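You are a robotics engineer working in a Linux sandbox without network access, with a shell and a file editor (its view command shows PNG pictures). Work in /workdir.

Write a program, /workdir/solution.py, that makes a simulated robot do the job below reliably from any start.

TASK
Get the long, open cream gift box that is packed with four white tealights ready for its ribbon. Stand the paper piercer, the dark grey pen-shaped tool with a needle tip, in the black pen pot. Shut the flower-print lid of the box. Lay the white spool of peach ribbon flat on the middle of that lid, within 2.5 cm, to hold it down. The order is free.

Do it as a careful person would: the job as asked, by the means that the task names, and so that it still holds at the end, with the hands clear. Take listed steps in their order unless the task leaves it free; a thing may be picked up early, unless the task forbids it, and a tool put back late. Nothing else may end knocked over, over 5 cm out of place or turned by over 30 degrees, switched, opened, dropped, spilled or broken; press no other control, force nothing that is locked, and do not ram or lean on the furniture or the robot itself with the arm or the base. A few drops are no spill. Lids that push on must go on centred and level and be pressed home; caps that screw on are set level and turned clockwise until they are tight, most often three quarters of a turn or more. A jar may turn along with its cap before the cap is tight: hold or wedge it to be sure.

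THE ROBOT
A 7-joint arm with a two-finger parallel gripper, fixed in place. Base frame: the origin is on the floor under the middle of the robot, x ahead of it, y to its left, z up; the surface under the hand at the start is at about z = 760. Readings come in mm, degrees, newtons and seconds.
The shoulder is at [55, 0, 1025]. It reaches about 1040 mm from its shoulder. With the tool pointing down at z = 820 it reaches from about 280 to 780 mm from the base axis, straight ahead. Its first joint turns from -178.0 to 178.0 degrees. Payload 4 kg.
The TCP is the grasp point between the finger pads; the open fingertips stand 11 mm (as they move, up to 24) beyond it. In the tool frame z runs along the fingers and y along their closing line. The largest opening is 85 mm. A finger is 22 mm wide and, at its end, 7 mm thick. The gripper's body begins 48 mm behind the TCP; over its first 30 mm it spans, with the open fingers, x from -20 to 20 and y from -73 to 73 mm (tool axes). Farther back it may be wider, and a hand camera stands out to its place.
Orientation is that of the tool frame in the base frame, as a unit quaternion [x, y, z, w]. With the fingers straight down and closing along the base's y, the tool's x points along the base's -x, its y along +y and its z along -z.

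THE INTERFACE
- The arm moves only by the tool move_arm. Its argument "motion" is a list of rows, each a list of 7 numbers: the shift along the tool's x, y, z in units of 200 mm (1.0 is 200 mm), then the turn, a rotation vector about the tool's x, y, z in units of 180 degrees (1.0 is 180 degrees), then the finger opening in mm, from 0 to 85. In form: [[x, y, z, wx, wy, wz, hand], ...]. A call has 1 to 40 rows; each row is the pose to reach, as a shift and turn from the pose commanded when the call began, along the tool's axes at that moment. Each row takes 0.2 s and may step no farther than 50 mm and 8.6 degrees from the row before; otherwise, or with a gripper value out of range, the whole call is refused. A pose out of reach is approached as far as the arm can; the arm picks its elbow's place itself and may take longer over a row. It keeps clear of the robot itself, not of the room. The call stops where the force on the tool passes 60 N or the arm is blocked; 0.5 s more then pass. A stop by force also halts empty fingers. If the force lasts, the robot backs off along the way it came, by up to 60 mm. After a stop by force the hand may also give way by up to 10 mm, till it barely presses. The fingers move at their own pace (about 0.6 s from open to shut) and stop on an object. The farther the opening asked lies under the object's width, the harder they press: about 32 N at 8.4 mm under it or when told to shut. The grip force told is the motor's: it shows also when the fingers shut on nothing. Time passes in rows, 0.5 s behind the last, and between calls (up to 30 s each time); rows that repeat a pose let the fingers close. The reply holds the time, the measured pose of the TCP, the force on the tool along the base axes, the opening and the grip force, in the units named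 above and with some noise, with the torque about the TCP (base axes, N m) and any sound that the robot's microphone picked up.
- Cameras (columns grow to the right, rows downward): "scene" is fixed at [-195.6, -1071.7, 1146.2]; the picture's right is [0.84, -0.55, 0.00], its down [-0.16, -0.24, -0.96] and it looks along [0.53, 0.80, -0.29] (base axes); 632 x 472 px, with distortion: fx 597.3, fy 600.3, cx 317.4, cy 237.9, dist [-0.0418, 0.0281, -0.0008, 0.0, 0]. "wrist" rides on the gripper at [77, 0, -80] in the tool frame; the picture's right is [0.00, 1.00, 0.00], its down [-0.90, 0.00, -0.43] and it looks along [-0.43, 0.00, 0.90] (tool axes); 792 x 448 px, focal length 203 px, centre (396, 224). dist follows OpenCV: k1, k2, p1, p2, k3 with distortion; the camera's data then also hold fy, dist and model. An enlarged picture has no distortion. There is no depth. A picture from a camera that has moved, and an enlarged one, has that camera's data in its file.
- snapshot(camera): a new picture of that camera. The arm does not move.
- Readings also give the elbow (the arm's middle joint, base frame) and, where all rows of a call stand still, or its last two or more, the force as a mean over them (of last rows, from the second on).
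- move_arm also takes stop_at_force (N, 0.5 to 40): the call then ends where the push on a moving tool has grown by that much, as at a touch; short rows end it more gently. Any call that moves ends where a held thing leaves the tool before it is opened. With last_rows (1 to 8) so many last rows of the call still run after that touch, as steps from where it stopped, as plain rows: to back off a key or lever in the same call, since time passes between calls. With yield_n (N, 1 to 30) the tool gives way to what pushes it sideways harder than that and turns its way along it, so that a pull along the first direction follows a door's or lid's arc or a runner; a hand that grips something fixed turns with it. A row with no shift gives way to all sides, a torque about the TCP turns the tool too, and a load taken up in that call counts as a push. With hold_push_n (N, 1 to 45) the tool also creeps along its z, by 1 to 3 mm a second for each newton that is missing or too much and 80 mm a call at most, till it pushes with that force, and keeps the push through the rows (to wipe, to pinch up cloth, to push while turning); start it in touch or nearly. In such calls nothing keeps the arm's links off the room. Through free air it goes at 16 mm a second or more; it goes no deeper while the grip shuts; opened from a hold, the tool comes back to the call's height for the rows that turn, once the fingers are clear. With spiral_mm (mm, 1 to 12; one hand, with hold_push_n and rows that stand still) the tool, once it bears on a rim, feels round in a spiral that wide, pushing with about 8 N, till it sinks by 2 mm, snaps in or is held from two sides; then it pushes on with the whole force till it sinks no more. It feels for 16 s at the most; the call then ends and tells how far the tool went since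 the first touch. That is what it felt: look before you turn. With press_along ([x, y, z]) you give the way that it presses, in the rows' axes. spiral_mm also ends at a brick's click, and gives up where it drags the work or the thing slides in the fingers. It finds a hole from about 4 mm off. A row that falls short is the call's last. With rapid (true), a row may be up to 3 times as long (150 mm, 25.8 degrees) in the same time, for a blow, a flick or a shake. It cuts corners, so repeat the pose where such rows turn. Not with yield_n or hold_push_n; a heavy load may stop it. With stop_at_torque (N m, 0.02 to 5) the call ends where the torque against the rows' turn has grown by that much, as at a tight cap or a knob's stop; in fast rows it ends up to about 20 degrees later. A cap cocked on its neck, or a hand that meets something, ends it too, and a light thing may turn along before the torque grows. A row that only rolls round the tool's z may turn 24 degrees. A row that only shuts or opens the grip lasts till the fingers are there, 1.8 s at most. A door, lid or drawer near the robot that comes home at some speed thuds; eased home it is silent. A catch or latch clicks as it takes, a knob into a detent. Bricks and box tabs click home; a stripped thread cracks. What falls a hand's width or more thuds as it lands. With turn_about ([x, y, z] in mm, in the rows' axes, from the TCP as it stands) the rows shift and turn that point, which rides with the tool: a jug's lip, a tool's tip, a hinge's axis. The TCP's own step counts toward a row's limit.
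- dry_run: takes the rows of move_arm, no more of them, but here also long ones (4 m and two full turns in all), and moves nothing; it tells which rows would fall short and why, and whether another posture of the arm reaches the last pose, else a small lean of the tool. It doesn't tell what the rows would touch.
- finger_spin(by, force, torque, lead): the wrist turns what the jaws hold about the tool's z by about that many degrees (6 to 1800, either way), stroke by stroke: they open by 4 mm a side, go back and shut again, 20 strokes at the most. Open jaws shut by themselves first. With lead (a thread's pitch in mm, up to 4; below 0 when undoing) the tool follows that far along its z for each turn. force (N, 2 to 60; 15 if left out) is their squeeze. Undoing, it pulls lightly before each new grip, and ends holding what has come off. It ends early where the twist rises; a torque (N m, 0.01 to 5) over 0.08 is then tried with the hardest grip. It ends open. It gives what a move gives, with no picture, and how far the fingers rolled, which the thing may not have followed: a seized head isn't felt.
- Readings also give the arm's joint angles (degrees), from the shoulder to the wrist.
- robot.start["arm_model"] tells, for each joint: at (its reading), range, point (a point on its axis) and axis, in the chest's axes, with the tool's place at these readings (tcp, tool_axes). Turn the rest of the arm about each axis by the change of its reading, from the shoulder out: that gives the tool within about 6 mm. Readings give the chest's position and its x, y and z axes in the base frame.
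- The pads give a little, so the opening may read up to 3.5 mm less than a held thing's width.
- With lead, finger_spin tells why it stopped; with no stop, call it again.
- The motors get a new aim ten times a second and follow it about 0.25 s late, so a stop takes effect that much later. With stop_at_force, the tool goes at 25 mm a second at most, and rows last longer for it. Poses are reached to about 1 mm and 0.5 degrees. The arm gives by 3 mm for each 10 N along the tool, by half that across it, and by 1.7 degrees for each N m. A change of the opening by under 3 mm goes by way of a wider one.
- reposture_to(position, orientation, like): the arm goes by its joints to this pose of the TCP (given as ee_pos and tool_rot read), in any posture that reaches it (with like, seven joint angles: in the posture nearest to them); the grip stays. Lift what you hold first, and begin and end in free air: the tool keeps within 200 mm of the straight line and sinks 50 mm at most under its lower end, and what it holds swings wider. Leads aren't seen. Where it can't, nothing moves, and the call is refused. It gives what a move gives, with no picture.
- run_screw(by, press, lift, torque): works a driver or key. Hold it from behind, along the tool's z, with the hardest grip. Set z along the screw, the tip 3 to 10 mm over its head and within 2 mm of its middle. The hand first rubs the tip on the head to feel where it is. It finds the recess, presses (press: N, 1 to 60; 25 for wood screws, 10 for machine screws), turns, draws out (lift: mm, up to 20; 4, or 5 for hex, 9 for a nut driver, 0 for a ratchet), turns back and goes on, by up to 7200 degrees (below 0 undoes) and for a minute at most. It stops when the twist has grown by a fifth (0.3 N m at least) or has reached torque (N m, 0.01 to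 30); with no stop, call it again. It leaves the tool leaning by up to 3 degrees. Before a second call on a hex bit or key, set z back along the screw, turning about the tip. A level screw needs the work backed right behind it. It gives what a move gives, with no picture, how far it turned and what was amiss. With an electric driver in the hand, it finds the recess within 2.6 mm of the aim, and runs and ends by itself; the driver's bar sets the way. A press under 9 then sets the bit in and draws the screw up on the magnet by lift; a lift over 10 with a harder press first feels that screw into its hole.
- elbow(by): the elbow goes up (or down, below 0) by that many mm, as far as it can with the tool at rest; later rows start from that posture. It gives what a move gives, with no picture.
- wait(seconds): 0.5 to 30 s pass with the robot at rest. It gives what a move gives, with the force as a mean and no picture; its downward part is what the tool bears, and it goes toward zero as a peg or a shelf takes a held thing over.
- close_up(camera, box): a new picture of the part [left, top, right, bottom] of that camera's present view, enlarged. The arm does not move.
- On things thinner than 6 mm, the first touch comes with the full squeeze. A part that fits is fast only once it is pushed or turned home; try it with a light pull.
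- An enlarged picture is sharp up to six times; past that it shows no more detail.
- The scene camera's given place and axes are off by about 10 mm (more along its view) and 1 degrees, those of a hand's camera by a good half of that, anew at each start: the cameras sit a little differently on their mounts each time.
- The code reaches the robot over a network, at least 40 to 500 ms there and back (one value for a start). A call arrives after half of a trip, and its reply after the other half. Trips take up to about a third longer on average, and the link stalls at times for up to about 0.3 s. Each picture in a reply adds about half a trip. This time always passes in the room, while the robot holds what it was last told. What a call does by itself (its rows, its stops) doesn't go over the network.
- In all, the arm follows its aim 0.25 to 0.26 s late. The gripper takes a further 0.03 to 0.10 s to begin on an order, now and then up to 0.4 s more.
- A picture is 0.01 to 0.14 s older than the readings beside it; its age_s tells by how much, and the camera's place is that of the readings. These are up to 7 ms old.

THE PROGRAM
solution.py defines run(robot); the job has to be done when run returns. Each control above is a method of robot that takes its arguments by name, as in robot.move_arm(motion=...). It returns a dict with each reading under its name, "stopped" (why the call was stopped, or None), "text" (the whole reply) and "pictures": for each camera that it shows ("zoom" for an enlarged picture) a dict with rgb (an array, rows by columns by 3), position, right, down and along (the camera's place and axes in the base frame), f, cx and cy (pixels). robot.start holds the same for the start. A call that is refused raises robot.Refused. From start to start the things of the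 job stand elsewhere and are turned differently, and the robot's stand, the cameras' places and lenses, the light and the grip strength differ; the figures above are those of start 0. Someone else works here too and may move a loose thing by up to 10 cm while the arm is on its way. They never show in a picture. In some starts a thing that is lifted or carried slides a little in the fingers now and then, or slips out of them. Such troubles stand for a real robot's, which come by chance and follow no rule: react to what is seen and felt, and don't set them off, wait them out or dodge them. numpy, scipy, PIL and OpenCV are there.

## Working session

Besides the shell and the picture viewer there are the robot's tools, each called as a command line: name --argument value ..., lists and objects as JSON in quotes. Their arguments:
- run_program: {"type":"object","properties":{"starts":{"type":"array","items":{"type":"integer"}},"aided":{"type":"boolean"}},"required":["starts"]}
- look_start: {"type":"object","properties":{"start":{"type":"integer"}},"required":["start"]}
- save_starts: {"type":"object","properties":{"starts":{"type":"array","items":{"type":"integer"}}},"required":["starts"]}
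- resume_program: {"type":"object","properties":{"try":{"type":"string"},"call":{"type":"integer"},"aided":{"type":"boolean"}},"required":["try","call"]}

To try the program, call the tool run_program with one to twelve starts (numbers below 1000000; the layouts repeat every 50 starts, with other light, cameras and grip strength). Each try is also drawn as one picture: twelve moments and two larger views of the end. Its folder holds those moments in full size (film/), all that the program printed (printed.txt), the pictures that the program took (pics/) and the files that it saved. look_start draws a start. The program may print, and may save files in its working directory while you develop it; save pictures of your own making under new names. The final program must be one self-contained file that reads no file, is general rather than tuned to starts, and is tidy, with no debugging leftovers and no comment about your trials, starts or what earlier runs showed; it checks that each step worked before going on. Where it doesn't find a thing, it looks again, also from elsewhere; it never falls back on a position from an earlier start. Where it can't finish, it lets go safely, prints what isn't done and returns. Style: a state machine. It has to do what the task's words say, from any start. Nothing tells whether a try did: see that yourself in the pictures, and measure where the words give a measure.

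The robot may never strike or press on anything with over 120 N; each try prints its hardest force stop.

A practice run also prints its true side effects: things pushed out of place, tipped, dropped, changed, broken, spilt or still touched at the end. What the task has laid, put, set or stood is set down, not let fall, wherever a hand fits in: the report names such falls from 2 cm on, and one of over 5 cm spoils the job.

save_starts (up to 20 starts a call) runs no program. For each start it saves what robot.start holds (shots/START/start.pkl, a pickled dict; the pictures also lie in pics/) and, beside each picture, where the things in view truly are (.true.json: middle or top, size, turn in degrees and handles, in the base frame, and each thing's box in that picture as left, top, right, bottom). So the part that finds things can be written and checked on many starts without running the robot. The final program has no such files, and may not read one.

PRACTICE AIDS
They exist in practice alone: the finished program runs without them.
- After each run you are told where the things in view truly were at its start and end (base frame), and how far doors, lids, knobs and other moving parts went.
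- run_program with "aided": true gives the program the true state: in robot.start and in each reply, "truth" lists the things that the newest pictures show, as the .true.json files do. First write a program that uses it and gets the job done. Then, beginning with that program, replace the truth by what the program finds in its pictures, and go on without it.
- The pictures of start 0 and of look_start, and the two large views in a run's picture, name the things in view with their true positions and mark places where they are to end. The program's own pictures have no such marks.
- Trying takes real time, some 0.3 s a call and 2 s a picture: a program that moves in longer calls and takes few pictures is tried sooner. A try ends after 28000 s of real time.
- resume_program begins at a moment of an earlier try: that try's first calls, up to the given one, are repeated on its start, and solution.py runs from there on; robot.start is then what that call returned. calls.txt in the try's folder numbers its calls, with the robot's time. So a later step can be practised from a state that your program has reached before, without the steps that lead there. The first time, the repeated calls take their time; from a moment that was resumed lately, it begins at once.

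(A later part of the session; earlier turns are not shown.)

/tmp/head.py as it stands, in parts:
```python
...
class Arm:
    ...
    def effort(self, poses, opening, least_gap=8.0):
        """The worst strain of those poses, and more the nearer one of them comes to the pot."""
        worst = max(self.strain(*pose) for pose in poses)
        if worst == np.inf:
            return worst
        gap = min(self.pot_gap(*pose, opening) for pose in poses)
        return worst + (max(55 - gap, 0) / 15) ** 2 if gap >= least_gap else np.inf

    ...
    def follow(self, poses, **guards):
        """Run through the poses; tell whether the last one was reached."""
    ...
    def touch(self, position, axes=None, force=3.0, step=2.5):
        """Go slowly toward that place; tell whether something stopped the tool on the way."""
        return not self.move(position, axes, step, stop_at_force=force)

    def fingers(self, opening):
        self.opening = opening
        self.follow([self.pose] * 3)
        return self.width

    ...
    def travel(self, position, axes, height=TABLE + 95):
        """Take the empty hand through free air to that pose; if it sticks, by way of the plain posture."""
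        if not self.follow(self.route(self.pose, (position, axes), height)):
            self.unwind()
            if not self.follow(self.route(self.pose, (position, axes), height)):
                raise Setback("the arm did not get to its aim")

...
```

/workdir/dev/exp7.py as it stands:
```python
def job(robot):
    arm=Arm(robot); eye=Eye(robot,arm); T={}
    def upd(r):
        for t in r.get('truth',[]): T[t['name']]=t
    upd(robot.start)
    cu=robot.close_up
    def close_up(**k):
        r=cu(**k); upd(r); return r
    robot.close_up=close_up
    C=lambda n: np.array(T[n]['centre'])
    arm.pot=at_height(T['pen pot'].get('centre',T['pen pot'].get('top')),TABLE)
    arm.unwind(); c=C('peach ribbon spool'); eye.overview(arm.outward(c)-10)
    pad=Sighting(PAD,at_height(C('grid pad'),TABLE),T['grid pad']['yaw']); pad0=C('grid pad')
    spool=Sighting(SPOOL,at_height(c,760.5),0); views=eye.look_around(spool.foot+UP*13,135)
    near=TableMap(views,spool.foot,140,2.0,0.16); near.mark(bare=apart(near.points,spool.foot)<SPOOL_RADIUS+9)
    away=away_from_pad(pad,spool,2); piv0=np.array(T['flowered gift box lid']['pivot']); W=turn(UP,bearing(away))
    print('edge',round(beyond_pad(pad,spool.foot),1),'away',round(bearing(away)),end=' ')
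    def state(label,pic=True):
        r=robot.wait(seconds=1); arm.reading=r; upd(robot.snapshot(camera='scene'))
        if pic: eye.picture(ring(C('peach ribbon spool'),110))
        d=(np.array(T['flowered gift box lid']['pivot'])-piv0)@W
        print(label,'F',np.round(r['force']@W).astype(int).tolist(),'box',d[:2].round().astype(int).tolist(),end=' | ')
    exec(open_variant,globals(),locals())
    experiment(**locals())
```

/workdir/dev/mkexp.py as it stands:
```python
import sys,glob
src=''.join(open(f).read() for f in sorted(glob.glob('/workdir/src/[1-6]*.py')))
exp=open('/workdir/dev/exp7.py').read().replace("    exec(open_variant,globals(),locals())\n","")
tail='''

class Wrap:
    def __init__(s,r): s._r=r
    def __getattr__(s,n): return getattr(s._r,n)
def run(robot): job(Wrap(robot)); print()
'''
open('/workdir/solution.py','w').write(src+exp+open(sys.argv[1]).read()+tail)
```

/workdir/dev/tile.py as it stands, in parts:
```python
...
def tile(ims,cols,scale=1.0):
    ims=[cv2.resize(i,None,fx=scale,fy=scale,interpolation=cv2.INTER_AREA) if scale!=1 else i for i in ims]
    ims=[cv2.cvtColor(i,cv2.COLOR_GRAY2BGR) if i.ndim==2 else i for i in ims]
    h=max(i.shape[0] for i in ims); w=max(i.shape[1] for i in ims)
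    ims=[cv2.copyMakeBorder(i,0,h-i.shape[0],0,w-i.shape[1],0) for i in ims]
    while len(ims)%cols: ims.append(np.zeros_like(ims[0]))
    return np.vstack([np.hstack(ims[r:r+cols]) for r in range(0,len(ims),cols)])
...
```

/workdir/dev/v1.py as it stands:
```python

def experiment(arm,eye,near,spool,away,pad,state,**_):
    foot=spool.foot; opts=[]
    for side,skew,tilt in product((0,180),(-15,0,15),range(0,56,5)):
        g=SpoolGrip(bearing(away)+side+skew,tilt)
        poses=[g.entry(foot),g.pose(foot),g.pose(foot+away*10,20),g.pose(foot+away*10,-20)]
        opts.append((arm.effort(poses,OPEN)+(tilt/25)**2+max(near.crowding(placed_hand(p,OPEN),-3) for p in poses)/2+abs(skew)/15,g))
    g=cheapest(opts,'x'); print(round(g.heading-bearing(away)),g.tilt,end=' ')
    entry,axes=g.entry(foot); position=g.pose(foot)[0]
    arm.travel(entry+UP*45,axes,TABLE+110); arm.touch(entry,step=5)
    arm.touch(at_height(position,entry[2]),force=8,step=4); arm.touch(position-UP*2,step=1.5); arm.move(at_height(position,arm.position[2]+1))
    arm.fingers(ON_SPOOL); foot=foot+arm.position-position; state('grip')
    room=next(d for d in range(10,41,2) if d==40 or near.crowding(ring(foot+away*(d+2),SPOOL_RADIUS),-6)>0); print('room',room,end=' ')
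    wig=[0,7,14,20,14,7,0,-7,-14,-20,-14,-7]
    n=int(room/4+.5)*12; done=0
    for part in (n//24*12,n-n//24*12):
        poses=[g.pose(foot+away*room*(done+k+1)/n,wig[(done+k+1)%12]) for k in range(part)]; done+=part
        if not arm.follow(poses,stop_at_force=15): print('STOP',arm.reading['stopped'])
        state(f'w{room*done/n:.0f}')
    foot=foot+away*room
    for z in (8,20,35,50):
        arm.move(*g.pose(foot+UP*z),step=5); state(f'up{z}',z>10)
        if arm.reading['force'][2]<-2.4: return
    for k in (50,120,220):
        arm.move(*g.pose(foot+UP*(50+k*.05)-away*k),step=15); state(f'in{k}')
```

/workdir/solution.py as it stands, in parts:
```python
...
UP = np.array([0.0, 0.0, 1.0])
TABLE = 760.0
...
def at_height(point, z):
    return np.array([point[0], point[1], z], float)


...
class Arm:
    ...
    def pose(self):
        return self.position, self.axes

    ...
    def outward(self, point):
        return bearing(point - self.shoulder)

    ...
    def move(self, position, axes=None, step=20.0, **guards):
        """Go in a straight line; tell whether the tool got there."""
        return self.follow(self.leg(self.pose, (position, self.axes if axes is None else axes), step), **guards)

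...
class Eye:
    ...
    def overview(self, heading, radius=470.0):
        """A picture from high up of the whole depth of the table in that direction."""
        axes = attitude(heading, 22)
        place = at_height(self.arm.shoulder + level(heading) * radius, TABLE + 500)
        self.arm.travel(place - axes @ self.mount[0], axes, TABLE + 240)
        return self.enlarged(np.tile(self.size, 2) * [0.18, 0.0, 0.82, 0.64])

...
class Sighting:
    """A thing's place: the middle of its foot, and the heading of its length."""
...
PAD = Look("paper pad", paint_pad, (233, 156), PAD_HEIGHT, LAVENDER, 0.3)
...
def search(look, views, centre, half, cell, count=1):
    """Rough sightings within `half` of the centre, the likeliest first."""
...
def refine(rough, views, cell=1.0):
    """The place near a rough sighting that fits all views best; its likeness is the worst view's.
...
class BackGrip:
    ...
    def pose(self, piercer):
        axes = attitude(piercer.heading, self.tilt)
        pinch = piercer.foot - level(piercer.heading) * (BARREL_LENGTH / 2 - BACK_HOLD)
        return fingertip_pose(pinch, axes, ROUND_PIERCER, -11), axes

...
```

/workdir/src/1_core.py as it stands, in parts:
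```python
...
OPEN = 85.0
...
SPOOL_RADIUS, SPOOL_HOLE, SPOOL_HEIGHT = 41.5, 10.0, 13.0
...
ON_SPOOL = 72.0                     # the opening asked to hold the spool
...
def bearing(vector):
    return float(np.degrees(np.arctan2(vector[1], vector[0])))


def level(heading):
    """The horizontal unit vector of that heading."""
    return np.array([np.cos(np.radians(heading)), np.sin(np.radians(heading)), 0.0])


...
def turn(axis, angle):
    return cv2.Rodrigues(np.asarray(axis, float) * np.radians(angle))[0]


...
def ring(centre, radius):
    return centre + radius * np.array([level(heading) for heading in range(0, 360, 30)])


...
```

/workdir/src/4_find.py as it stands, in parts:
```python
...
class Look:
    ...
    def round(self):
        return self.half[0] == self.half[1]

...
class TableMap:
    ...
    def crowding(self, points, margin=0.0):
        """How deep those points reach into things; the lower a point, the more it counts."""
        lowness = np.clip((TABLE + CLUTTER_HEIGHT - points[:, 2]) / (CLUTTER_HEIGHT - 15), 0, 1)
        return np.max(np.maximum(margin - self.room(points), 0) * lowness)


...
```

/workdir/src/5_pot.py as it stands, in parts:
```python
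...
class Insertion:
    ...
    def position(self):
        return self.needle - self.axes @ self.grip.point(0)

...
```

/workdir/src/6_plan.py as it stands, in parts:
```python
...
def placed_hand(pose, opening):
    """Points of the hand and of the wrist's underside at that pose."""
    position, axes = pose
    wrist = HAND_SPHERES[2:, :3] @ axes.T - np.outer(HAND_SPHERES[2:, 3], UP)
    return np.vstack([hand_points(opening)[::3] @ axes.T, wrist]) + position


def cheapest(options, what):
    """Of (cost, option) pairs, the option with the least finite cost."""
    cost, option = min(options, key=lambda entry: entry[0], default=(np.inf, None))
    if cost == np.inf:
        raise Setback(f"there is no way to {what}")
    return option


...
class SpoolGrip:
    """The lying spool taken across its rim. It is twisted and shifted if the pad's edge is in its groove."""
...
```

```bash
cd /workdir; python - <<'E'
s=open('dev/exp7.py').read()
s=s.replace("eye.overview(arm.outward(c)-10)\n","ov=eye.overview(arm.outward(c)-10); ov2=eye.overview(arm.outward(at_height(T['flowered gift box lid']['pivot'],760)))\n")
s=s.replace("pad=Sighting(PAD,at_height(C('grid pad'),TABLE),T['grid pad']['yaw']); pad0=C('grid pad')",
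"pad=Sighting(PAD,at_height(C('grid pad'),TABLE),T['grid pad']['yaw']) if 'grid pad' in T else refine(search(PAD,[ov2],at_height(T['flowered gift box lid']['pivot'],TABLE),250,5.0)[0],[ov2],2.0)")
open('dev/exp7.py','w').write(s)
s=open('dev/v1.py').read()
s=s.replace("""    for k in (50,120,220):
        arm.move(*g.pose(foot+UP*(50+k*.05)-away*k),step=15); state(f'in{k}')""","""    for k in (50,120,200):
        arm.move(*g.pose(foot+UP*(50+min(k*.4,35))-away*k),step=15); state(f'in{k}')""")
open('dev/v1.py','w').write(s)
E
python dev/mkexp.py dev/v1.py; tail -5 solution.py
```

```text
class Wrap:
    def __init__(s,r): s._r=r
    def __getattr__(s,n): return getattr(s._r,n)
def run(robot): job(Wrap(robot)); print()
```

run_program --starts '[5,7,13]' --aided true

```text
start 5: the program ran to its end; ended at 96 s after 58 calls; force stops 0; side effects: peach spool is still touched; picture: runs/024_start5/film.png
truly, at the start (base frame, mm): paper piercer middle [362.0, -594.0, 772.0], turned -108.0 degrees; pen pot top [128.0, -496.0, 764.0], turned 135.0 degrees; flowered gift box lid middle [356.0, -507.0, 807.0], turned to 112.9 degrees (shut 0.0, open 135.0); peach ribbon spool middle [551.0, -630.0, 766.0], turned 139.0 degrees; pencil middle [159.0, -487.0, 849.0], turned -163.0 degrees; pen middle [135.0, -468.0, 835.0], turned -105.0 degrees; pen middle [109.0, -475.0, 835.0], turned -43.0 degrees; tealight middle [366.0, -445.0, 774.0], turned -135.0 degrees; marker pen middle [138.0, -509.0, 831.0], turned -119.0 degrees; tealight middle [345.0, -477.0, 774.0], turned -67.0 degrees; pencil middle [97.0, -504.0, 849.0], turned 16.0 degrees; flowered gift box middle [333.0, -492.0, 775.0], turned -123.0 degrees; pen middle [120.0, -523.0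, 835.0], turned 71.0 degrees; tealight middle [324.0, -509.0, 774.0], turned 0.0 degrees; pen pot middle [128.0, -496.0, 809.0], turned 135.0 degrees; tealight middle [303.0, -540.0, 774.0], turned 67.0 degrees
truly, at the end (base frame, mm): paper piercer middle [355.0, -595.0, 770.0], turned -107.0 degrees; pen pot top [128.0, -496.0, 764.0], turned 135.0 degrees; flowered gift box lid middle [354.0, -512.0, 805.0], turned to 117.9 degrees (shut 0.0, open 135.0); peach ribbon spool middle [434.0, -518.0, 850.0], turned 139.0 degrees; ribbon middle [475.0, -562.0, 791.0], its own corners [[465.0, -504.0, 855.0], [465.0, -504.0, 846.0], [443.0, -507.0, 765.0], [434.0, -510.0, 766.0]], 62% lying open; tealight middle [342.0, -480.0, 773.0], turned -67.0 degrees; tealight middle [362.0, -449.0, 773.0], turned -134.0 degrees; flowered gift box middle [330.0, -496.0, 774.0], turned -123.0 degrees; tealight middle [321.0, -512.0, 773.0], turned 0.0 degrees; tealight middle [300.0, -543.0, 773.0], turned 67.0 degrees; bead pot lid middle [580.0, -494.0, 784.0], turned -136.0 degrees; bead pot middle [582.0, -496.0, 773.0], turned -136.0 degrees; grid pad middle [326.0, -611.0, 762.0], turned -134.0 degrees; finished gift middle [347.0, -691.0, 782.0], turned -173.0 degrees; chipboard tag middle [640.0, -371.0, 761.0], turned -123.0 degrees; bone folder middle [223.0, -661.0, 768.0], turned 168.0 degrees
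truly, parts that move: flowered gift box lid turns from 0 (shut) to 135 (open) degrees: 112.9 at the start, 112.9 to 117.9 on the way, 117.9 at the end; green gift box lid turns from 0 (shut) to 135 (open) degrees: -0 at the start, -0 to -0 on the way, -0 at the end
edge 31.8 away -44 0 20 grip F [1, 0, 1] box [0, 0] | room 40 w20 F [0, 1, 0] box [1, -5] | STOP None
w40 F [0, 0, 0] box [1, -5] | up8 F [0, 0, 0] box [1, -5] | up20 F [0, 2, 0] box [1, -5] | up35 F [-1, 0, -1] box [1, -5] | up50 F [0, -1, 0] box [1, -5] | in50 F [0, 0, 0] box [1, -5] | in120 F [1, 0, 1] box [1, -5] | in200 F [1, 1, 0] box [1, -5] |

start 7: the program ran to its end; ended at 98 s after 58 calls; force stops 0; side effects: peach spool is still touched; peach ribbon is still touched; picture: runs/024_start7/film.png
truly, at the start (base frame, mm): paper piercer middle [365.0, -670.0, 771.0], turned -109.0 degrees; pen pot top [55.0, -529.0, 764.0], turned 38.0 degrees; flowered gift box lid middle [361.0, -583.0, 807.0], turned to 110.0 degrees (shut 0.0, open 135.0); peach ribbon spool middle [450.0, -441.0, 767.0], turned 143.0 degrees; pencil middle [51.0, -497.0, 849.0], turned -81.0 degrees; pen middle [78.0, -512.0, 835.0], turned -140.0 degrees; pen middle [82.0, -539.0, 835.0], turned 158.0 degrees; pencil middle [60.0, -560.0, 849.0], turned 100.0 degrees; pen middle [29.0, -518.0, 835.0], turned -26.0 degrees; marker pen middle [41.0, -537.0, 831.0], turned 144.0 degrees; pen pot middle [55.0, -529.0, 809.0], turned 38.0 degrees; tealight middle [371.0, -521.0, 774.0], turned -135.0 degrees; tealight middle [350.0, -552.0, 774.0], turned -68.0 degrees; flowered gift box middle [339.0, -568.0, 775.0], turned -124.0 degrees; tealight middle [328.0, -583.0, 774.0], turned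 -1.0 degrees; tealight middle [307.0, -615.0, 774.0], turned 66.0 degrees
truly, at the end (base frame, mm): paper piercer middle [315.0, -723.0, 770.0], turned -102.0 degrees; pen pot top [55.0, -529.0, 764.0], turned 38.0 degrees; flowered gift box lid middle [301.0, -637.0, 806.0], turned to 110.1 degrees (shut 0.0, open 135.0); peach ribbon spool middle [334.0, -552.0, 851.0], turned 142.0 degrees; ribbon middle [339.0, -544.0, 809.0], its own corners [[365.0, -536.0, 856.0], [365.0, -536.0, 846.0], [351.0, -521.0, 853.0], [343.0, -522.0, 858.0]], 34% lying open; tealight middle [304.0, -574.0, 773.0], turned -129.0 degrees; tealight middle [286.0, -608.0, 773.0], turned -61.0 degrees; flowered gift box middle [277.0, -624.0, 774.0], turned -118.0 degrees; tealight middle [268.0, -641.0, 773.0], turned 6.0 degrees; tealight middle [251.0, -674.0, 773.0], turned 73.0 degrees; grid pad middle [286.0, -741.0, 762.0], turned -128.0 degrees; pen middle [82.0, -539.0, 835.0], turned 158.0 degrees; bead pot lid middle [578.0, -567.0, 784.0], turned -135.0 degrees; pen middle [78.0, -512.0, 835.0], turned -140.0 degrees; bead pot middle [580.0, -569.0, 773.0], turned -135.0 degrees; pencil middle [60.0, -560.0, 849.0], turned 100.0 degrees
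truly, parts that move: flowered gift box lid turns from 0 (shut) to 135 (open) degrees: 110 at the start, 110 to 110.7 on the way, 110.1 at the end
edge 35.3 away 44 180 0 grip F [1, 0, 3] box [0, 0] | room 40 w20 F [0, 0, 3] box [-2, 3] | w40 F [0, 0, 4] box [-2, 3] | up8 F [-1, 0, 0] box [-2, 3] | up20 F [0, -1, 0] box [-2, 3] | up35 F [0, 0, -1] box [-2, 3] | up50 F [0, 1, 0] box [-2, 3] | in50 F [0, 0, -2] box [-2, 3] | in120 F [1, 1, -2] box [-2, 3] | in200 F [0, 0, -1] box [-81, 3] |

start 13: the program crashed; ended at 18 s after 12 calls; force stops 0; side effects: none; picture: runs/024_start13/film.png
truly, at the start (base frame, mm): paper piercer middle [365.0, -600.0, 772.0], turned -109.0 degrees; pen pot top [214.0, -444.0, 764.0], turned -13.0 degrees; flowered gift box lid middle [360.0, -512.0, 808.0], turned to 110.0 degrees (shut 0.0, open 135.0); peach ribbon spool middle [515.0, -438.0, 767.0], turned 54.0 degrees; pencil middle [235.0, -420.0, 849.0], turned -132.0 degrees; pen middle [206.0, -417.0, 835.0], turned -77.0 degrees; pen middle [241.0, -451.0, 835.0], turned 169.0 degrees; pencil middle [192.0, -468.0, 849.0], turned 49.0 degrees; pen middle [223.0, -471.0, 835.0], turned 107.0 degrees; marker pen middle [198.0, -438.0, 831.0], turned 94.0 degrees; pen pot middle [214.0, -444.0, 809.0], turned -13.0 degrees; tealight middle [371.0, -450.0, 776.0], turned -135.0 degrees; tealight middle [349.0, -481.0, 775.0], turned -68.0 degrees; flowered gift box middle [339.0, -497.0, 776.0], turned -124.0 degrees; tealight middle [328.0, -513.0, 775.0], turned -1.0 degrees; tealight middle [307.0, -544.0, 775.0], turned 66.0 degrees
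truly, at the end (base frame, mm): paper piercer middle [365.0, -600.0, 772.0], turned -109.0 degrees; pen pot top [214.0, -444.0, 764.0], turned -13.0 degrees; flowered gift box lid middle [360.0, -512.0, 808.0], turned to 110.0 degrees (shut 0.0, open 135.0); peach ribbon spool middle [515.0, -438.0, 767.0], turned 54.0 degrees; tealight middle [371.0, -450.0, 776.0], turned -135.0 degrees; ribbon middle [517.0, -440.0, 767.0], its own corners [[532.0, -467.0, 771.0], [533.0, -467.0, 762.0], [553.0, -430.0, 762.0], [555.0, -430.0, 771.0]], 20% lying open; tealight middle [349.0, -481.0, 775.0], turned -68.0 degrees; flowered gift box middle [339.0, -497.0, 776.0], turned -124.0 degrees; bead pot lid middle [578.0, -496.0, 784.0], turned -135.0 degrees; tealight middle [328.0, -513.0, 775.0], turned -1.0 degrees; bead pot middle [580.0, -498.0, 773.0], turned -135.0 degrees; pen middle [241.0, -451.0, 835.0], turned 169.0 degrees; pencil middle [235.0, -420.0, 849.0], turned -132.0 degrees; tealight middle [307.0, -544.0, 775.0], turned 66.0 degrees; chipboard tag middle [541.0, -258.0, 761.0], turned -127.0 degrees; chipboard tag middle [601.0, -304.0, 761.0], turned -141.0 degrees
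truly, parts that move: flowered gift box lid turns from 0 (shut) to 135 (open) degrees: 110 at the start, 110 to 110 on the way, 110 at the end
Traceback (most recent call last):
  File "solution.py", line 1234, in run
    def run(robot): job(Wrap(robot)); print()
                    ~~~^^^^^^^^^^^^^
  File "solution.py", line 1196, in job
    away=away_from_pad(pad,spool,2); piv0=np.array(T['flowered gift box lid']['pivot']); W=turn(UP,bearing(away))
                                                                                                   ~~~~~~~^^^^^^
  File "solution.py", line 56, in bearing
    return float(np.degrees(np.arctan2(vector[1], vector[0])))
                                       ~~~~~~^^^
TypeError: 'NoneType' object is not subscriptable
```

View /workdir/runs/024_start7/film.png

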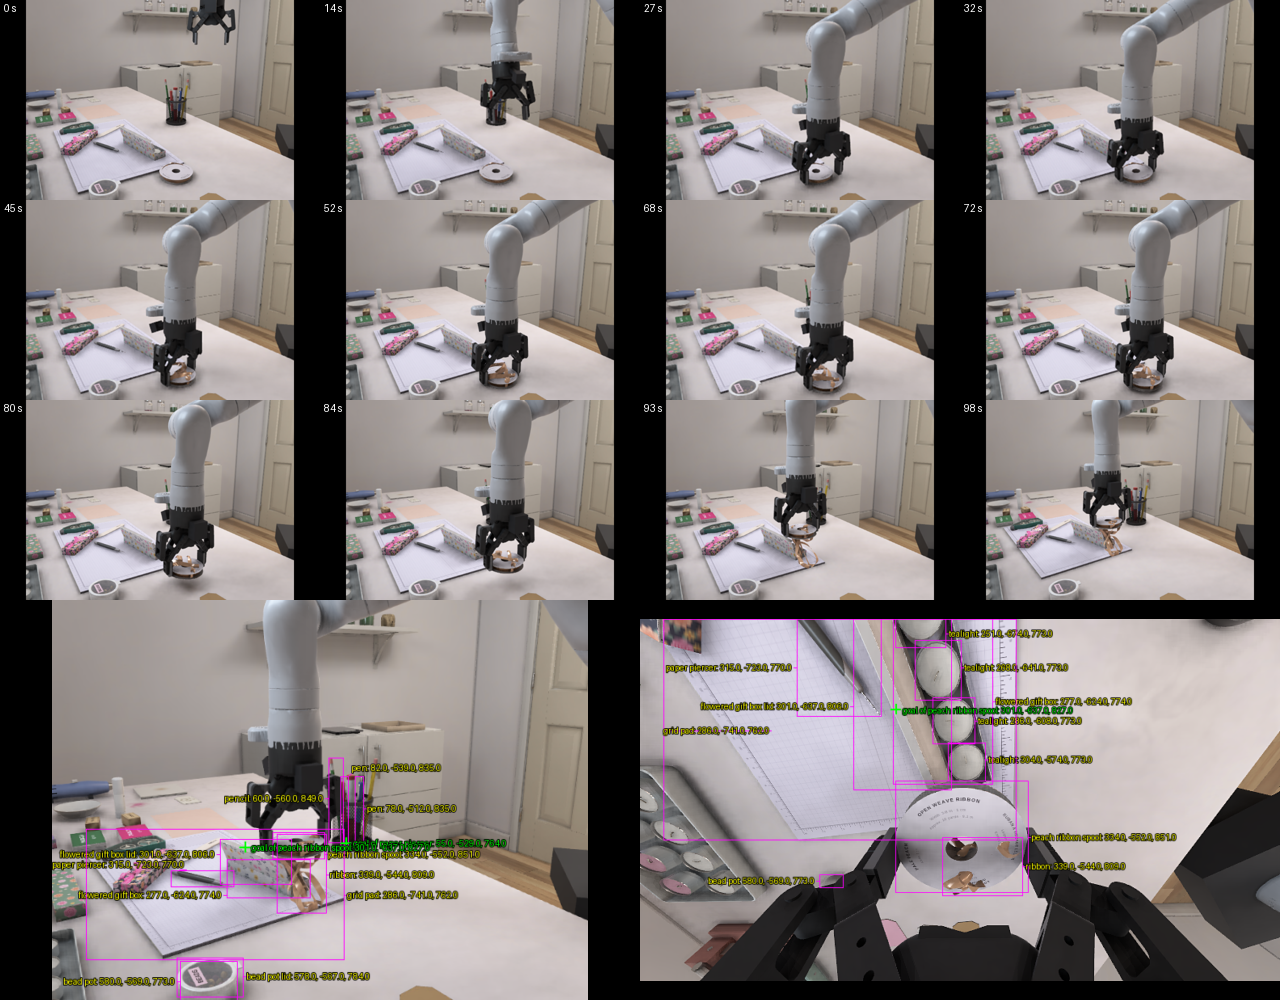

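```bash
cd /workdir; ls runs/024_start7/pics | tr '\n' ' '; cat dev/tile.py
```

```text
000_scene.json 000_scene.png 000_wrist.json 000_wrist.png 005_zoom.json 005_zoom.png 007_zoom.json 007_zoom.png 010_zoom.json 010_zoom.png 012_zoom.json 012_zoom.png 015_zoom.json 015_zoom.png 025_scene.json 025_scene.png 026_zoom.json 026_zoom.png 032_scene.json 032_scene.png 033_zoom.json 033_zoom.png 039_scene.json 039_scene.png 040_zoom.json 040_zoom.png 043_scene.json 043_scene.png 046_scene.json 046_scene.png 047_zoom.json 047_zoom.png 050_scene.json 050_scene.png 051_zoom.json 051_zoom.png 054_scene.json 054_scene.png 055_zoom.json 055_zoom.png 058_scene.json 058_scene.png 059_zoom.json 059_zoom.png 062_scene.json 062_scene.png 063_zoom.json 063_zoom.png 066_scene.json 066_scene.png 067_zoom.json 067_zoom.png import sys,cv2,numpy as np
def tile(ims,cols,scale=1.0):
    ims=[cv2.resize(i,None,fx=scale,fy=scale,interpolation=cv2.INTER_AREA) if scale!=1 else i for i in ims]
    ims=[cv2.cvtColor(i,cv2.COLOR_GRAY2BGR) if i.ndim==2 else i for i in ims]
    h=max(i.shape[0] for i in ims); w=max(i.shape[1] for i in ims)
    ims=[cv2.copyMakeBorder(i,0,h-i.shape[0],0,w-i.shape[1],0) for i in ims]
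    while len(ims)%cols: ims.append(np.zeros_like(ims[0]))
    return np.vstack([np.hstack(ims[r:r+cols]) for r in range(0,len(ims),cols)])
if __name__=='__main__':
    out,cols,scale=sys.argv[1],int(sys.argv[2]),float(sys.argv[3])
    ims=[]
    for f in sys.argv[4:]:
        im=cv2.imread(f); cv2.putText(im,'/'.join(f.split('/')[-3::2])[:-4],(5,22),0,0.7,(0,0,255),2); ims.append(im)
    cv2.imwrite(out,tile(ims,cols,scale))
```

```bash
cd /workdir; P=runs/024_start7/pics; python dev/tile.py view/a.png 3 0.55 $P/026_zoom.png $P/033_zoom.png $P/040_zoom.png $P/047_zoom.png $P/051_zoom.png $P/055_zoom.png $P/059_zoom.png $P/063_zoom.png $P/067_zoom.png
python - <<'E'
import cv2,sys,glob
sys.path.insert(0,'/workdir/dev')
from tile import tile
ims=[]
for f in sorted(glob.glob('/workdir/runs/024_start7/pics/*_scene.png')):
    im=cv2.imread(f)[250:472,220:480]; im=cv2.resize(im,None,fx=1.3,fy=1.3,interpolation=cv2.INTER_CUBIC); cv2.putText(im,f[-13:-10],(5,22),0,0.7,(0,0,255),2); ims.append(im)
cv2.imwrite('/workdir/view/b.png',tile(ims,4))
E
```

```text
(no output)
```

View /workdir/view/b.png

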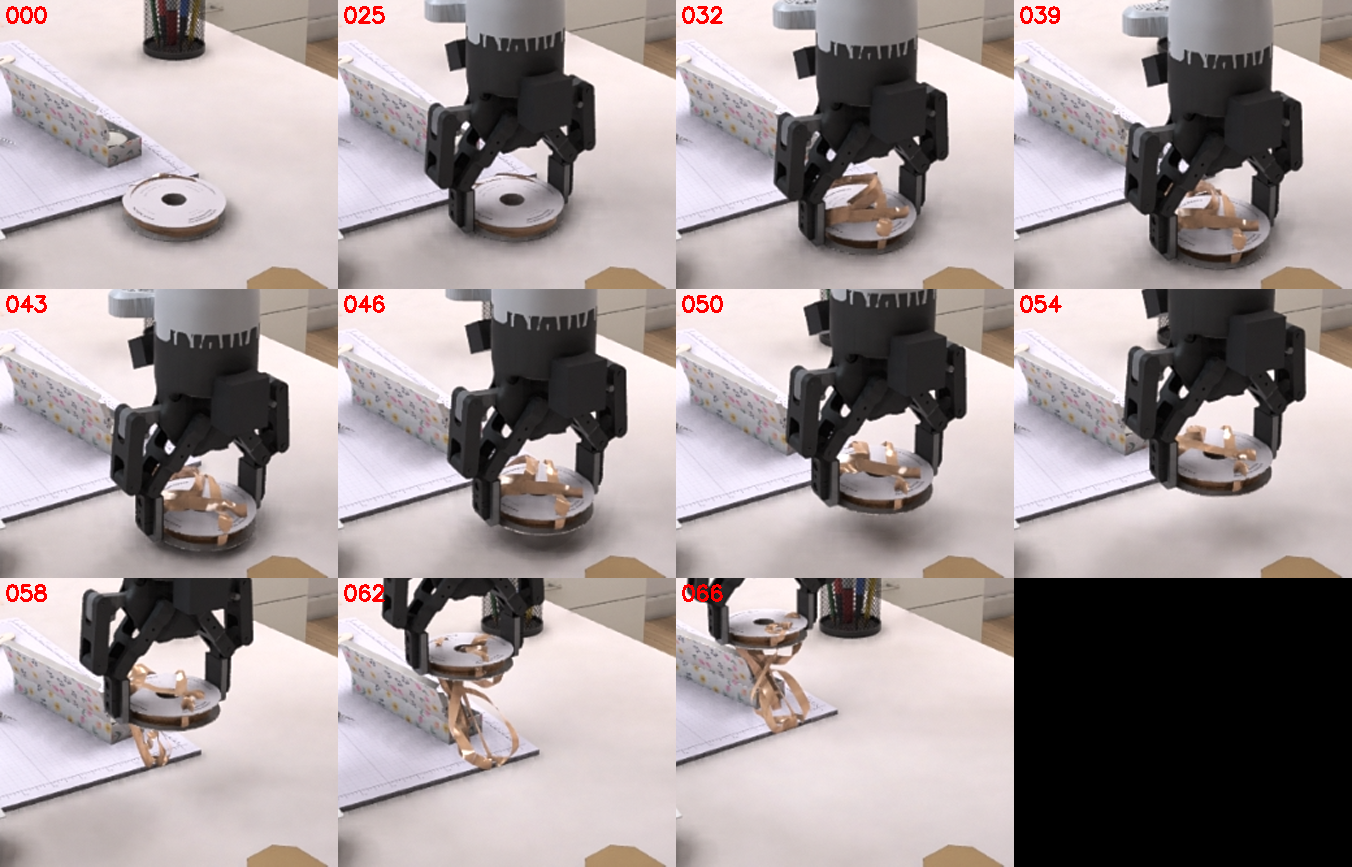

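```bash
cd /workdir; python - <<'E'
s=open('dev/exp7.py').read()
import re
s=s.replace("; ov2=eye.overview(arm.outward(at_height(T['flowered gift box lid']['pivot'],760)))","")
i=s.index("    pad=Sighting"); j=s.index("\n",i)
s=s[:i]+"    b=T['flowered gift box']; pad=Sighting(PAD,at_height(np.array(b['centre'])+turn(UP,b['yaw']+123)@[-4,-115,0],TABLE),b['yaw']-10.5)"+s[j:]
s=s.replace("print(label,'F',np.round(r['force']@W).astype(int).tolist(),'box',d[:2].round().astype(int).tolist(),end=' | ')","print(label,'F%d,%d,%d'%tuple(np.round(r['force']@W)),'b%d,%d'%tuple(d[:2].round()),end=' | ')")
s=s.replace("def state(label,pic=True)","def state(label,pic=False)")
open('dev/exp7.py','w').write(s)
open('dev/v0.py','w').write('''
def grip_it(arm,near,spool,away,state):
    foot=spool.foot; opts=[]
    for side,skew,tilt in product((0,180),(-15,0,15),range(0,56,5)):
        g=SpoolGrip(bearing(away)+side+skew,tilt)
        poses=[g.entry(foot),g.pose(foot),g.pose(foot+away*10,20),g.pose(foot+away*10,-20)]
        opts.append((arm.effort(poses,OPEN)+(tilt/25)**2+max(near.crowding(placed_hand(p,OPEN),-3) for p in poses)/2+abs(skew)/15,g))
    g=cheapest(opts,'x'); print(round(g.heading-bearing(away)),g.tilt,end=' ')
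    entry,axes=g.entry(foot); position=g.pose(foot)[0]
    arm.travel(entry+UP*45,axes,TABLE+110); arm.touch(entry,step=5)
    arm.touch(at_height(position,entry[2]),force=8,step=4); arm.touch(position-UP*2,step=1.5); arm.move(at_height(position,arm.position[2]+1))
    arm.fingers(ON_SPOOL); foot=foot+arm.position-position; state('grip')
    room=next(d for d in range(10,41,2) if d==40 or near.crowding(ring(foot+away*(d+2),SPOOL_RADIUS),-6)>0); print('room',room,end=' ')
    return g,foot,room
def wiggle(arm,g,foot,away,room,state):
    wig=[0,7,14,20,14,7,0,-7,-14,-20,-14,-7]
    n=int(room/4+.5)*12
    arm.follow([g.pose(foot+away*room*(k+1)/n,wig[(k+1)%12]) for k in range(n)],stop_at_force=15) or print('STOP',arm.reading['stopped'])
    state('w'); return foot+away*room
def draw_way(arm,near,g,foot,away):
    opts=[]
    for veer,length in product(range(-105,106,15),(220,160)):
        way=level(bearing(away)+veer)
        poses=[g.pose(foot+UP*30),g.pose(foot+way*length+UP*47)]
        opts.append((arm.effort(poses,OPEN)+(veer/50)**2+(220-length)/20,(veer,length,way)))
    v=cheapest(opts,'y'); print('veer',v[:2],end=' '); return v[2],v[1]
''')
open('dev/v2.py','w').write(open('dev/v0.py').read()+'''
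def experiment(arm,eye,near,spool,away,pad,state,**_):
    g,foot,room=grip_it(arm,near,spool,away,state)
    foot=wiggle(arm,g,foot,away,min(room,16),state)
    arm.move(*g.pose(foot+UP*35),step=5); state('up')
    way,length=draw_way(arm,near,g,foot,away)
    for k in range(40,length+1,30):
        arm.move(*g.pose(foot+UP*45+way*k),step=10); state(k)
''')
E
python dev/mkexp.py dev/v2.py
```

```text
(no output)
```

run_program --starts '[7,9,13,5]' --aided true

```text
start 7: the program ran to its end; ended at 78 s after 46 calls; force stops 0; side effects: peach spool is still touched; peach ribbon is still touched; picture: runs/025_start7/film.png
truly, at the start (base frame, mm): paper piercer middle [365.0, -670.0, 771.0], turned -109.0 degrees; pen pot top [55.0, -529.0, 764.0], turned 38.0 degrees; flowered gift box lid middle [361.0, -583.0, 807.0], turned to 110.0 degrees (shut 0.0, open 135.0); peach ribbon spool middle [450.0, -441.0, 767.0], turned 143.0 degrees; pencil middle [51.0, -497.0, 849.0], turned -81.0 degrees; pen middle [78.0, -512.0, 835.0], turned -140.0 degrees; pen middle [82.0, -539.0, 835.0], turned 158.0 degrees; pencil middle [60.0, -560.0, 849.0], turned 100.0 degrees; pen middle [29.0, -518.0, 835.0], turned -26.0 degrees; marker pen middle [41.0, -537.0, 831.0], turned 144.0 degrees; pen pot middle [55.0, -529.0, 809.0], turned 38.0 degrees; tealight middle [371.0, -521.0, 774.0], turned -135.0 degrees; tealight middle [350.0, -552.0, 774.0], turned -68.0 degrees; flowered gift box middle [339.0, -568.0, 775.0], turned -124.0 degrees; tealight middle [328.0, -583.0, 774.0], turned -1.0 degrees; tealight middle [307.0, -615.0, 774.0], turned 66.0 degrees
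truly, at the end (base frame, mm): paper piercer middle [365.0, -672.0, 770.0], turned -109.0 degrees; pen pot top [55.0, -529.0, 764.0], turned 38.0 degrees; flowered gift box lid middle [361.0, -587.0, 806.0], turned to 110.6 degrees (shut 0.0, open 135.0); peach ribbon spool middle [614.0, -272.0, 810.0], turned 143.0 degrees; ribbon middle [615.0, -281.0, 815.0], its own corners [[644.0, -255.0, 815.0], [643.0, -253.0, 807.0], [640.0, -264.0, 765.0], [633.0, -261.0, 770.0]], 34% lying open; chipboard tag middle [541.0, -329.0, 761.0], turned -127.0 degrees; chipboard tag middle [601.0, -375.0, 761.0], turned -141.0 degrees; score board middle [710.0, -209.0, 767.0], turned -135.0 degrees; chipboard tag middle [757.0, -360.0, 761.0], turned -139.0 degrees; chipboard tag middle [640.0, -442.0, 761.0], turned -123.0 degrees; bead pot lid middle [578.0, -567.0, 784.0], turned -135.0 degrees; bead pot middle [580.0, -569.0, 773.0], turned -135.0 degrees; tealight middle [369.0, -526.0, 773.0], turned -135.0 degrees; tealight middle [348.0, -557.0, 773.0], turned -68.0 degrees; flowered gift box middle [339.0, -572.0, 774.0], turned -125.0 degrees; tealight middle [327.0, -588.0, 773.0], turned -1.0 degrees
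truly, parts that move: flowered gift box lid turns from 0 (shut) to 135 (open) degrees: 110 at the start, 110 to 110.6 on the way, 110.6 at the end; punch lever turns from 0 (shut) to 20 (open) degrees: -0 at the start, -0 to -0 on the way, -0 at the end
edge 38.1 away 46 180 5 grip F2,-1,4 b0,0 | room 40 w F1,-1,5 b-3,-3 | up F-1,0,0 b-3,-3 | veer (0, 220) 40 F-1,0,0 b-3,-3 | 70 F1,0,-1 b-3,-3 | 100 F-1,0,0 b-3,-3 | 130 F0,1,0 b-3,-3 | 160 F0,0,0 b-3,-3 | 190 F-1,0,0 b-3,-3 | 220 F0,0,1 b-3,-3 |

start 9: the program ran to its end; ended at 72 s after 46 calls; force stops 0; side effects: peach spool is still touched; peach ribbon is still touched; picture: runs/025_start9/film.png
truly, at the start (base frame, mm): paper piercer middle [730.0, -265.0, 771.0], turned -63.0 degrees; pen pot top [463.0, -578.0, 764.0], turned -168.0 degrees; flowered gift box lid middle [665.0, -207.0, 806.0], turned to 110.7 degrees (shut 0.0, open 135.0); peach ribbon spool middle [892.0, -187.0, 766.0], turned 2.0 degrees; tealight middle [636.0, -193.0, 773.0], turned -23.0 degrees; tealight middle [643.0, -230.0, 773.0], turned 44.0 degrees; flowered gift box middle [639.0, -212.0, 775.0], turned -79.0 degrees; tealight middle [629.0, -156.0, 773.0], turned -90.0 degrees; tealight middle [650.0, -268.0, 773.0], turned 111.0 degrees; grid pad middle [719.0, -297.0, 763.0], turned -90.0 degrees; pencil middle [472.0, -548.0, 849.0], turned -106.0 degrees; bone folder middle [678.0, -406.0, 768.0], turned -148.0 degrees; pen middle [443.0, -557.0, 835.0], turned -48.0 degrees; marker pen middle [480.0, -577.0, 831.0], turned -62.0 degrees; pen middle [435.0, -583.0, 835.0], turned 14.0 degrees; finished gift middle [795.0, -341.0, 782.0], turned -131.0 degrees
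truly, at the end (base frame, mm): paper piercer middle [781.0, -204.0, 770.0], turned -62.0 degrees; flowered gift box lid middle [714.0, -145.0, 806.0], turned to 112.7 degrees (shut 0.0, open 135.0); peach ribbon spool middle [963.0, 25.0, 808.0], turned 2.0 degrees; punch lever middle [986.0, 109.0, 834.0], turned to -0.0 degrees (shut 0.0, open 20.0); tag punch middle [992.0, 107.0, 785.0], turned -102.0 degrees; tealight middle [976.0, -71.0, 771.0], turned -86.0 degrees; ribbon middle [917.0, -87.0, 778.0], its own corners [[950.0, -7.0, 813.0], [950.0, -7.0, 803.0], [936.0, -179.0, 760.0], [936.0, -178.0, 770.0]], 31% lying open; tealight middle [1037.0, -68.0, 771.0], turned -178.0 degrees; bead pot lid middle [820.0, 13.0, 784.0], turned -73.0 degrees; bead pot middle [823.0, 14.0, 773.0], turned -73.0 degrees; tealight middle [977.0, -117.0, 771.0], turned -20.0 degrees; tealight middle [1039.0, -114.0, 771.0], turned -112.0 degrees; tealight tray middle [1015.0, -138.0, 770.0], turned -86.0 degrees; tealight middle [979.0, -163.0, 771.0], turned 47.0 degrees; tealight middle [1041.0, -160.0, 771.0], turned -45.0 degrees; chipboard tag middle [765.0, 90.0, 761.0], turned -78.0 degrees
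truly, parts that move: flowered gift box lid turns from 0 (shut) to 135 (open) degrees: 110.7 at the start, 110.7 to 112.7 on the way, 112.7 at the end; punch lever turns from 0 (shut) to 20 (open) degrees: -0 at the start, -0 to -0 on the way, -0 at the end
edge 37.4 away 0 0 35 grip F-3,0,4 b0,0 | room 14 w F0,1,4 b5,2 | up F0,-1,-1 b5,2 | veer (75, 220) 40 F0,0,-1 b5,2 | 70 F0,0,0 b5,2 | 100 F-1,0,-1 b5,2 | 130 F0,-1,-1 b11,9 | 160 F-1,-1,0 b23,23 | 190 F-1,-2,-1 b37,42 | 220 F-2,0,-1 b48,61 |

start 13: the program ran to its end; ended at 72 s after 46 calls; force stops 0; side effects: none; picture: runs/025_start13/film.png
truly, at the start (base frame, mm): paper piercer middle [365.0, -600.0, 772.0], turned -109.0 degrees; pen pot top [214.0, -444.0, 764.0], turned -13.0 degrees; flowered gift box lid middle [360.0, -512.0, 808.0], turned to 110.0 degrees (shut 0.0, open 135.0); peach ribbon spool middle [515.0, -438.0, 767.0], turned 54.0 degrees; pencil middle [235.0, -420.0, 849.0], turned -132.0 degrees; pen middle [206.0, -417.0, 835.0], turned -77.0 degrees; pen middle [241.0, -451.0, 835.0], turned 169.0 degrees; pencil middle [192.0, -468.0, 849.0], turned 49.0 degrees; pen middle [223.0, -471.0, 835.0], turned 107.0 degrees; marker pen middle [198.0, -438.0, 831.0], turned 94.0 degrees; pen pot middle [214.0, -444.0, 809.0], turned -13.0 degrees; tealight middle [371.0, -450.0, 776.0], turned -135.0 degrees; tealight middle [349.0, -481.0, 775.0], turned -68.0 degrees; flowered gift box middle [339.0, -497.0, 776.0], turned -124.0 degrees; tealight middle [328.0, -513.0, 775.0], turned -1.0 degrees; tealight middle [307.0, -544.0, 775.0], turned 66.0 degrees
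truly, at the end (base frame, mm): paper piercer middle [397.0, -561.0, 770.0], turned -108.0 degrees; flowered gift box lid middle [392.0, -474.0, 806.0], turned to 110.9 degrees (shut 0.0, open 135.0); peach ribbon spool middle [550.0, -394.0, 769.0], turned 46.0 degrees; chipboard tag middle [601.0, -304.0, 761.0], turned -141.0 degrees; chipboard tag middle [541.0, -258.0, 761.0], turned -127.0 degrees; score board middle [710.0, -138.0, 767.0], turned -135.0 degrees; chipboard tag middle [757.0, -290.0, 761.0], turned -139.0 degrees; chipboard tag middle [640.0, -371.0, 761.0], turned -123.0 degrees; ribbon middle [536.0, -403.0, 772.0], its own corners [[563.0, -426.0, 776.0], [565.0, -425.0, 767.0], [598.0, -408.0, 773.0], [592.0, -401.0, 776.0]], 46% lying open; bead pot lid middle [603.0, -464.0, 784.0], turned -95.0 degrees; bead pot middle [605.0, -464.0, 773.0], turned -95.0 degrees; tealight middle [401.0, -411.0, 773.0], turned -135.0 degrees; piercing mat middle [827.0, -7.0, 764.0], turned -131.0 degrees; tealight middle [379.0, -443.0, 773.0], turned -67.0 degrees; flowered gift box middle [369.0, -459.0, 774.0], turned -124.0 degrees; tealight middle [359.0, -475.0, 773.0], turned 0.0 degrees
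truly, parts that move: flowered gift box lid turns from 0 (shut) to 135 (open) degrees: 110 at the start, 110 to 110.9 on the way, 110.9 at the end; punch lever turns from 0 (shut) to 20 (open) degrees: -0 at the start, -0 to -0 on the way, -0 at the end; press crank turns from 0 (shut) to 360 (open) degrees: -0 at the start, -0 to -0 on the way, -0 at the end
edge 35.1 away 46 180 0 grip F0,0,1 b0,0 | room 40 w F1,-1,3 b6,3 | up F-2,0,-3 b8,2 | veer (15, 220) 40 F1,0,0 b49,4 | 70 F1,0,0 b49,4 | 100 F0,1,-1 b49,4 | 130 F0,0,0 b49,4 | 160 F0,0,0 b49,4 | 190 F0,0,0 b49,4 | 220 F0,0,0 b49,4 |

start 5: the program ran to its end; ended at 76 s after 46 calls; force stops 0; side effects: peach spool is still touched; picture: runs/025_start5/film.png
truly, at the start (base frame, mm): paper piercer middle [362.0, -594.0, 772.0], turned -108.0 degrees; pen pot top [128.0, -496.0, 764.0], turned 135.0 degrees; flowered gift box lid middle [356.0, -507.0, 807.0], turned to 112.9 degrees (shut 0.0, open 135.0); peach ribbon spool middle [551.0, -630.0, 766.0], turned 139.0 degrees; pencil middle [159.0, -487.0, 849.0], turned -163.0 degrees; pen middle [135.0, -468.0, 835.0], turned -105.0 degrees; pen middle [109.0, -475.0, 835.0], turned -43.0 degrees; tealight middle [366.0, -445.0, 774.0], turned -135.0 degrees; marker pen middle [138.0, -509.0, 831.0], turned -119.0 degrees; tealight middle [345.0, -477.0, 774.0], turned -67.0 degrees; pencil middle [97.0, -504.0, 849.0], turned 16.0 degrees; flowered gift box middle [333.0, -492.0, 775.0], turned -123.0 degrees; pen middle [120.0, -523.0, 835.0], turned 71.0 degrees; tealight middle [324.0, -509.0, 774.0], turned 0.0 degrees; pen pot middle [128.0, -496.0, 809.0], turned 135.0 degrees; tealight middle [303.0, -540.0,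 774.0], turned 67.0 degrees
truly, at the end (base frame, mm): paper piercer middle [361.0, -596.0, 770.0], turned -108.0 degrees; pen pot top [128.0, -496.0, 764.0], turned 135.0 degrees; flowered gift box lid middle [367.0, -514.0, 804.0], turned to 123.3 degrees (shut 0.0, open 135.0); peach ribbon spool middle [715.0, -483.0, 810.0], turned 140.0 degrees; punch lever middle [791.0, -529.0, 834.0], turned to -0.0 degrees (shut 0.0, open 20.0); tag punch middle [796.0, -534.0, 785.0], turned -135.0 degrees; bead pot lid middle [581.0, -493.0, 784.0], turned -136.0 degrees; bead pot middle [583.0, -495.0, 773.0], turned -136.0 degrees; chipboard tag middle [640.0, -371.0, 761.0], turned -123.0 degrees; ribbon middle [583.0, -574.0, 778.0], its own corners [[744.0, -466.0, 815.0], [744.0, -466.0, 807.0], [569.0, -573.0, 765.0], [566.0, -575.0, 773.0]], 47% lying open; tealight middle [697.0, -657.0, 771.0], turned -128.0 degrees; tealight middle [730.0, -686.0, 771.0], turned 137.0 degrees; chipboard tag middle [757.0, -290.0, 761.0], turned -139.0 degrees; tealight middle [670.0, -694.0, 771.0], turned -62.0 degrees; chipboard tag middle [601.0, -304.0, 761.0], turned -141.0 degrees; tealight middle [699.0, -720.0, 771.0], turned -156.0 degrees
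truly, parts that move: flowered gift box lid turns from 0 (shut) to 135 (open) degrees: 112.9 at the start, 112.9 to 123.3 on the way, 123.3 at the end; punch lever turns from 0 (shut) to 20 (open) degrees: -0 at the start, -0 to -0 on the way, -0 at the end
edge 37.4 away -44 0 20 grip F1,0,2 b0,0 | room 40 w F1,0,0 b9,2 | up F1,0,0 b9,2 | veer (90, 220) 40 F0,1,0 b9,2 | 70 F0,0,-1 b9,2 | 100 F-1,0,-1 b9,2 | 130 F-1,1,1 b9,2 | 160 F2,0,0 b9,2 | 190 F0,-1,1 b9,2 | 220 F0,-1,-1 b9,1 |
```

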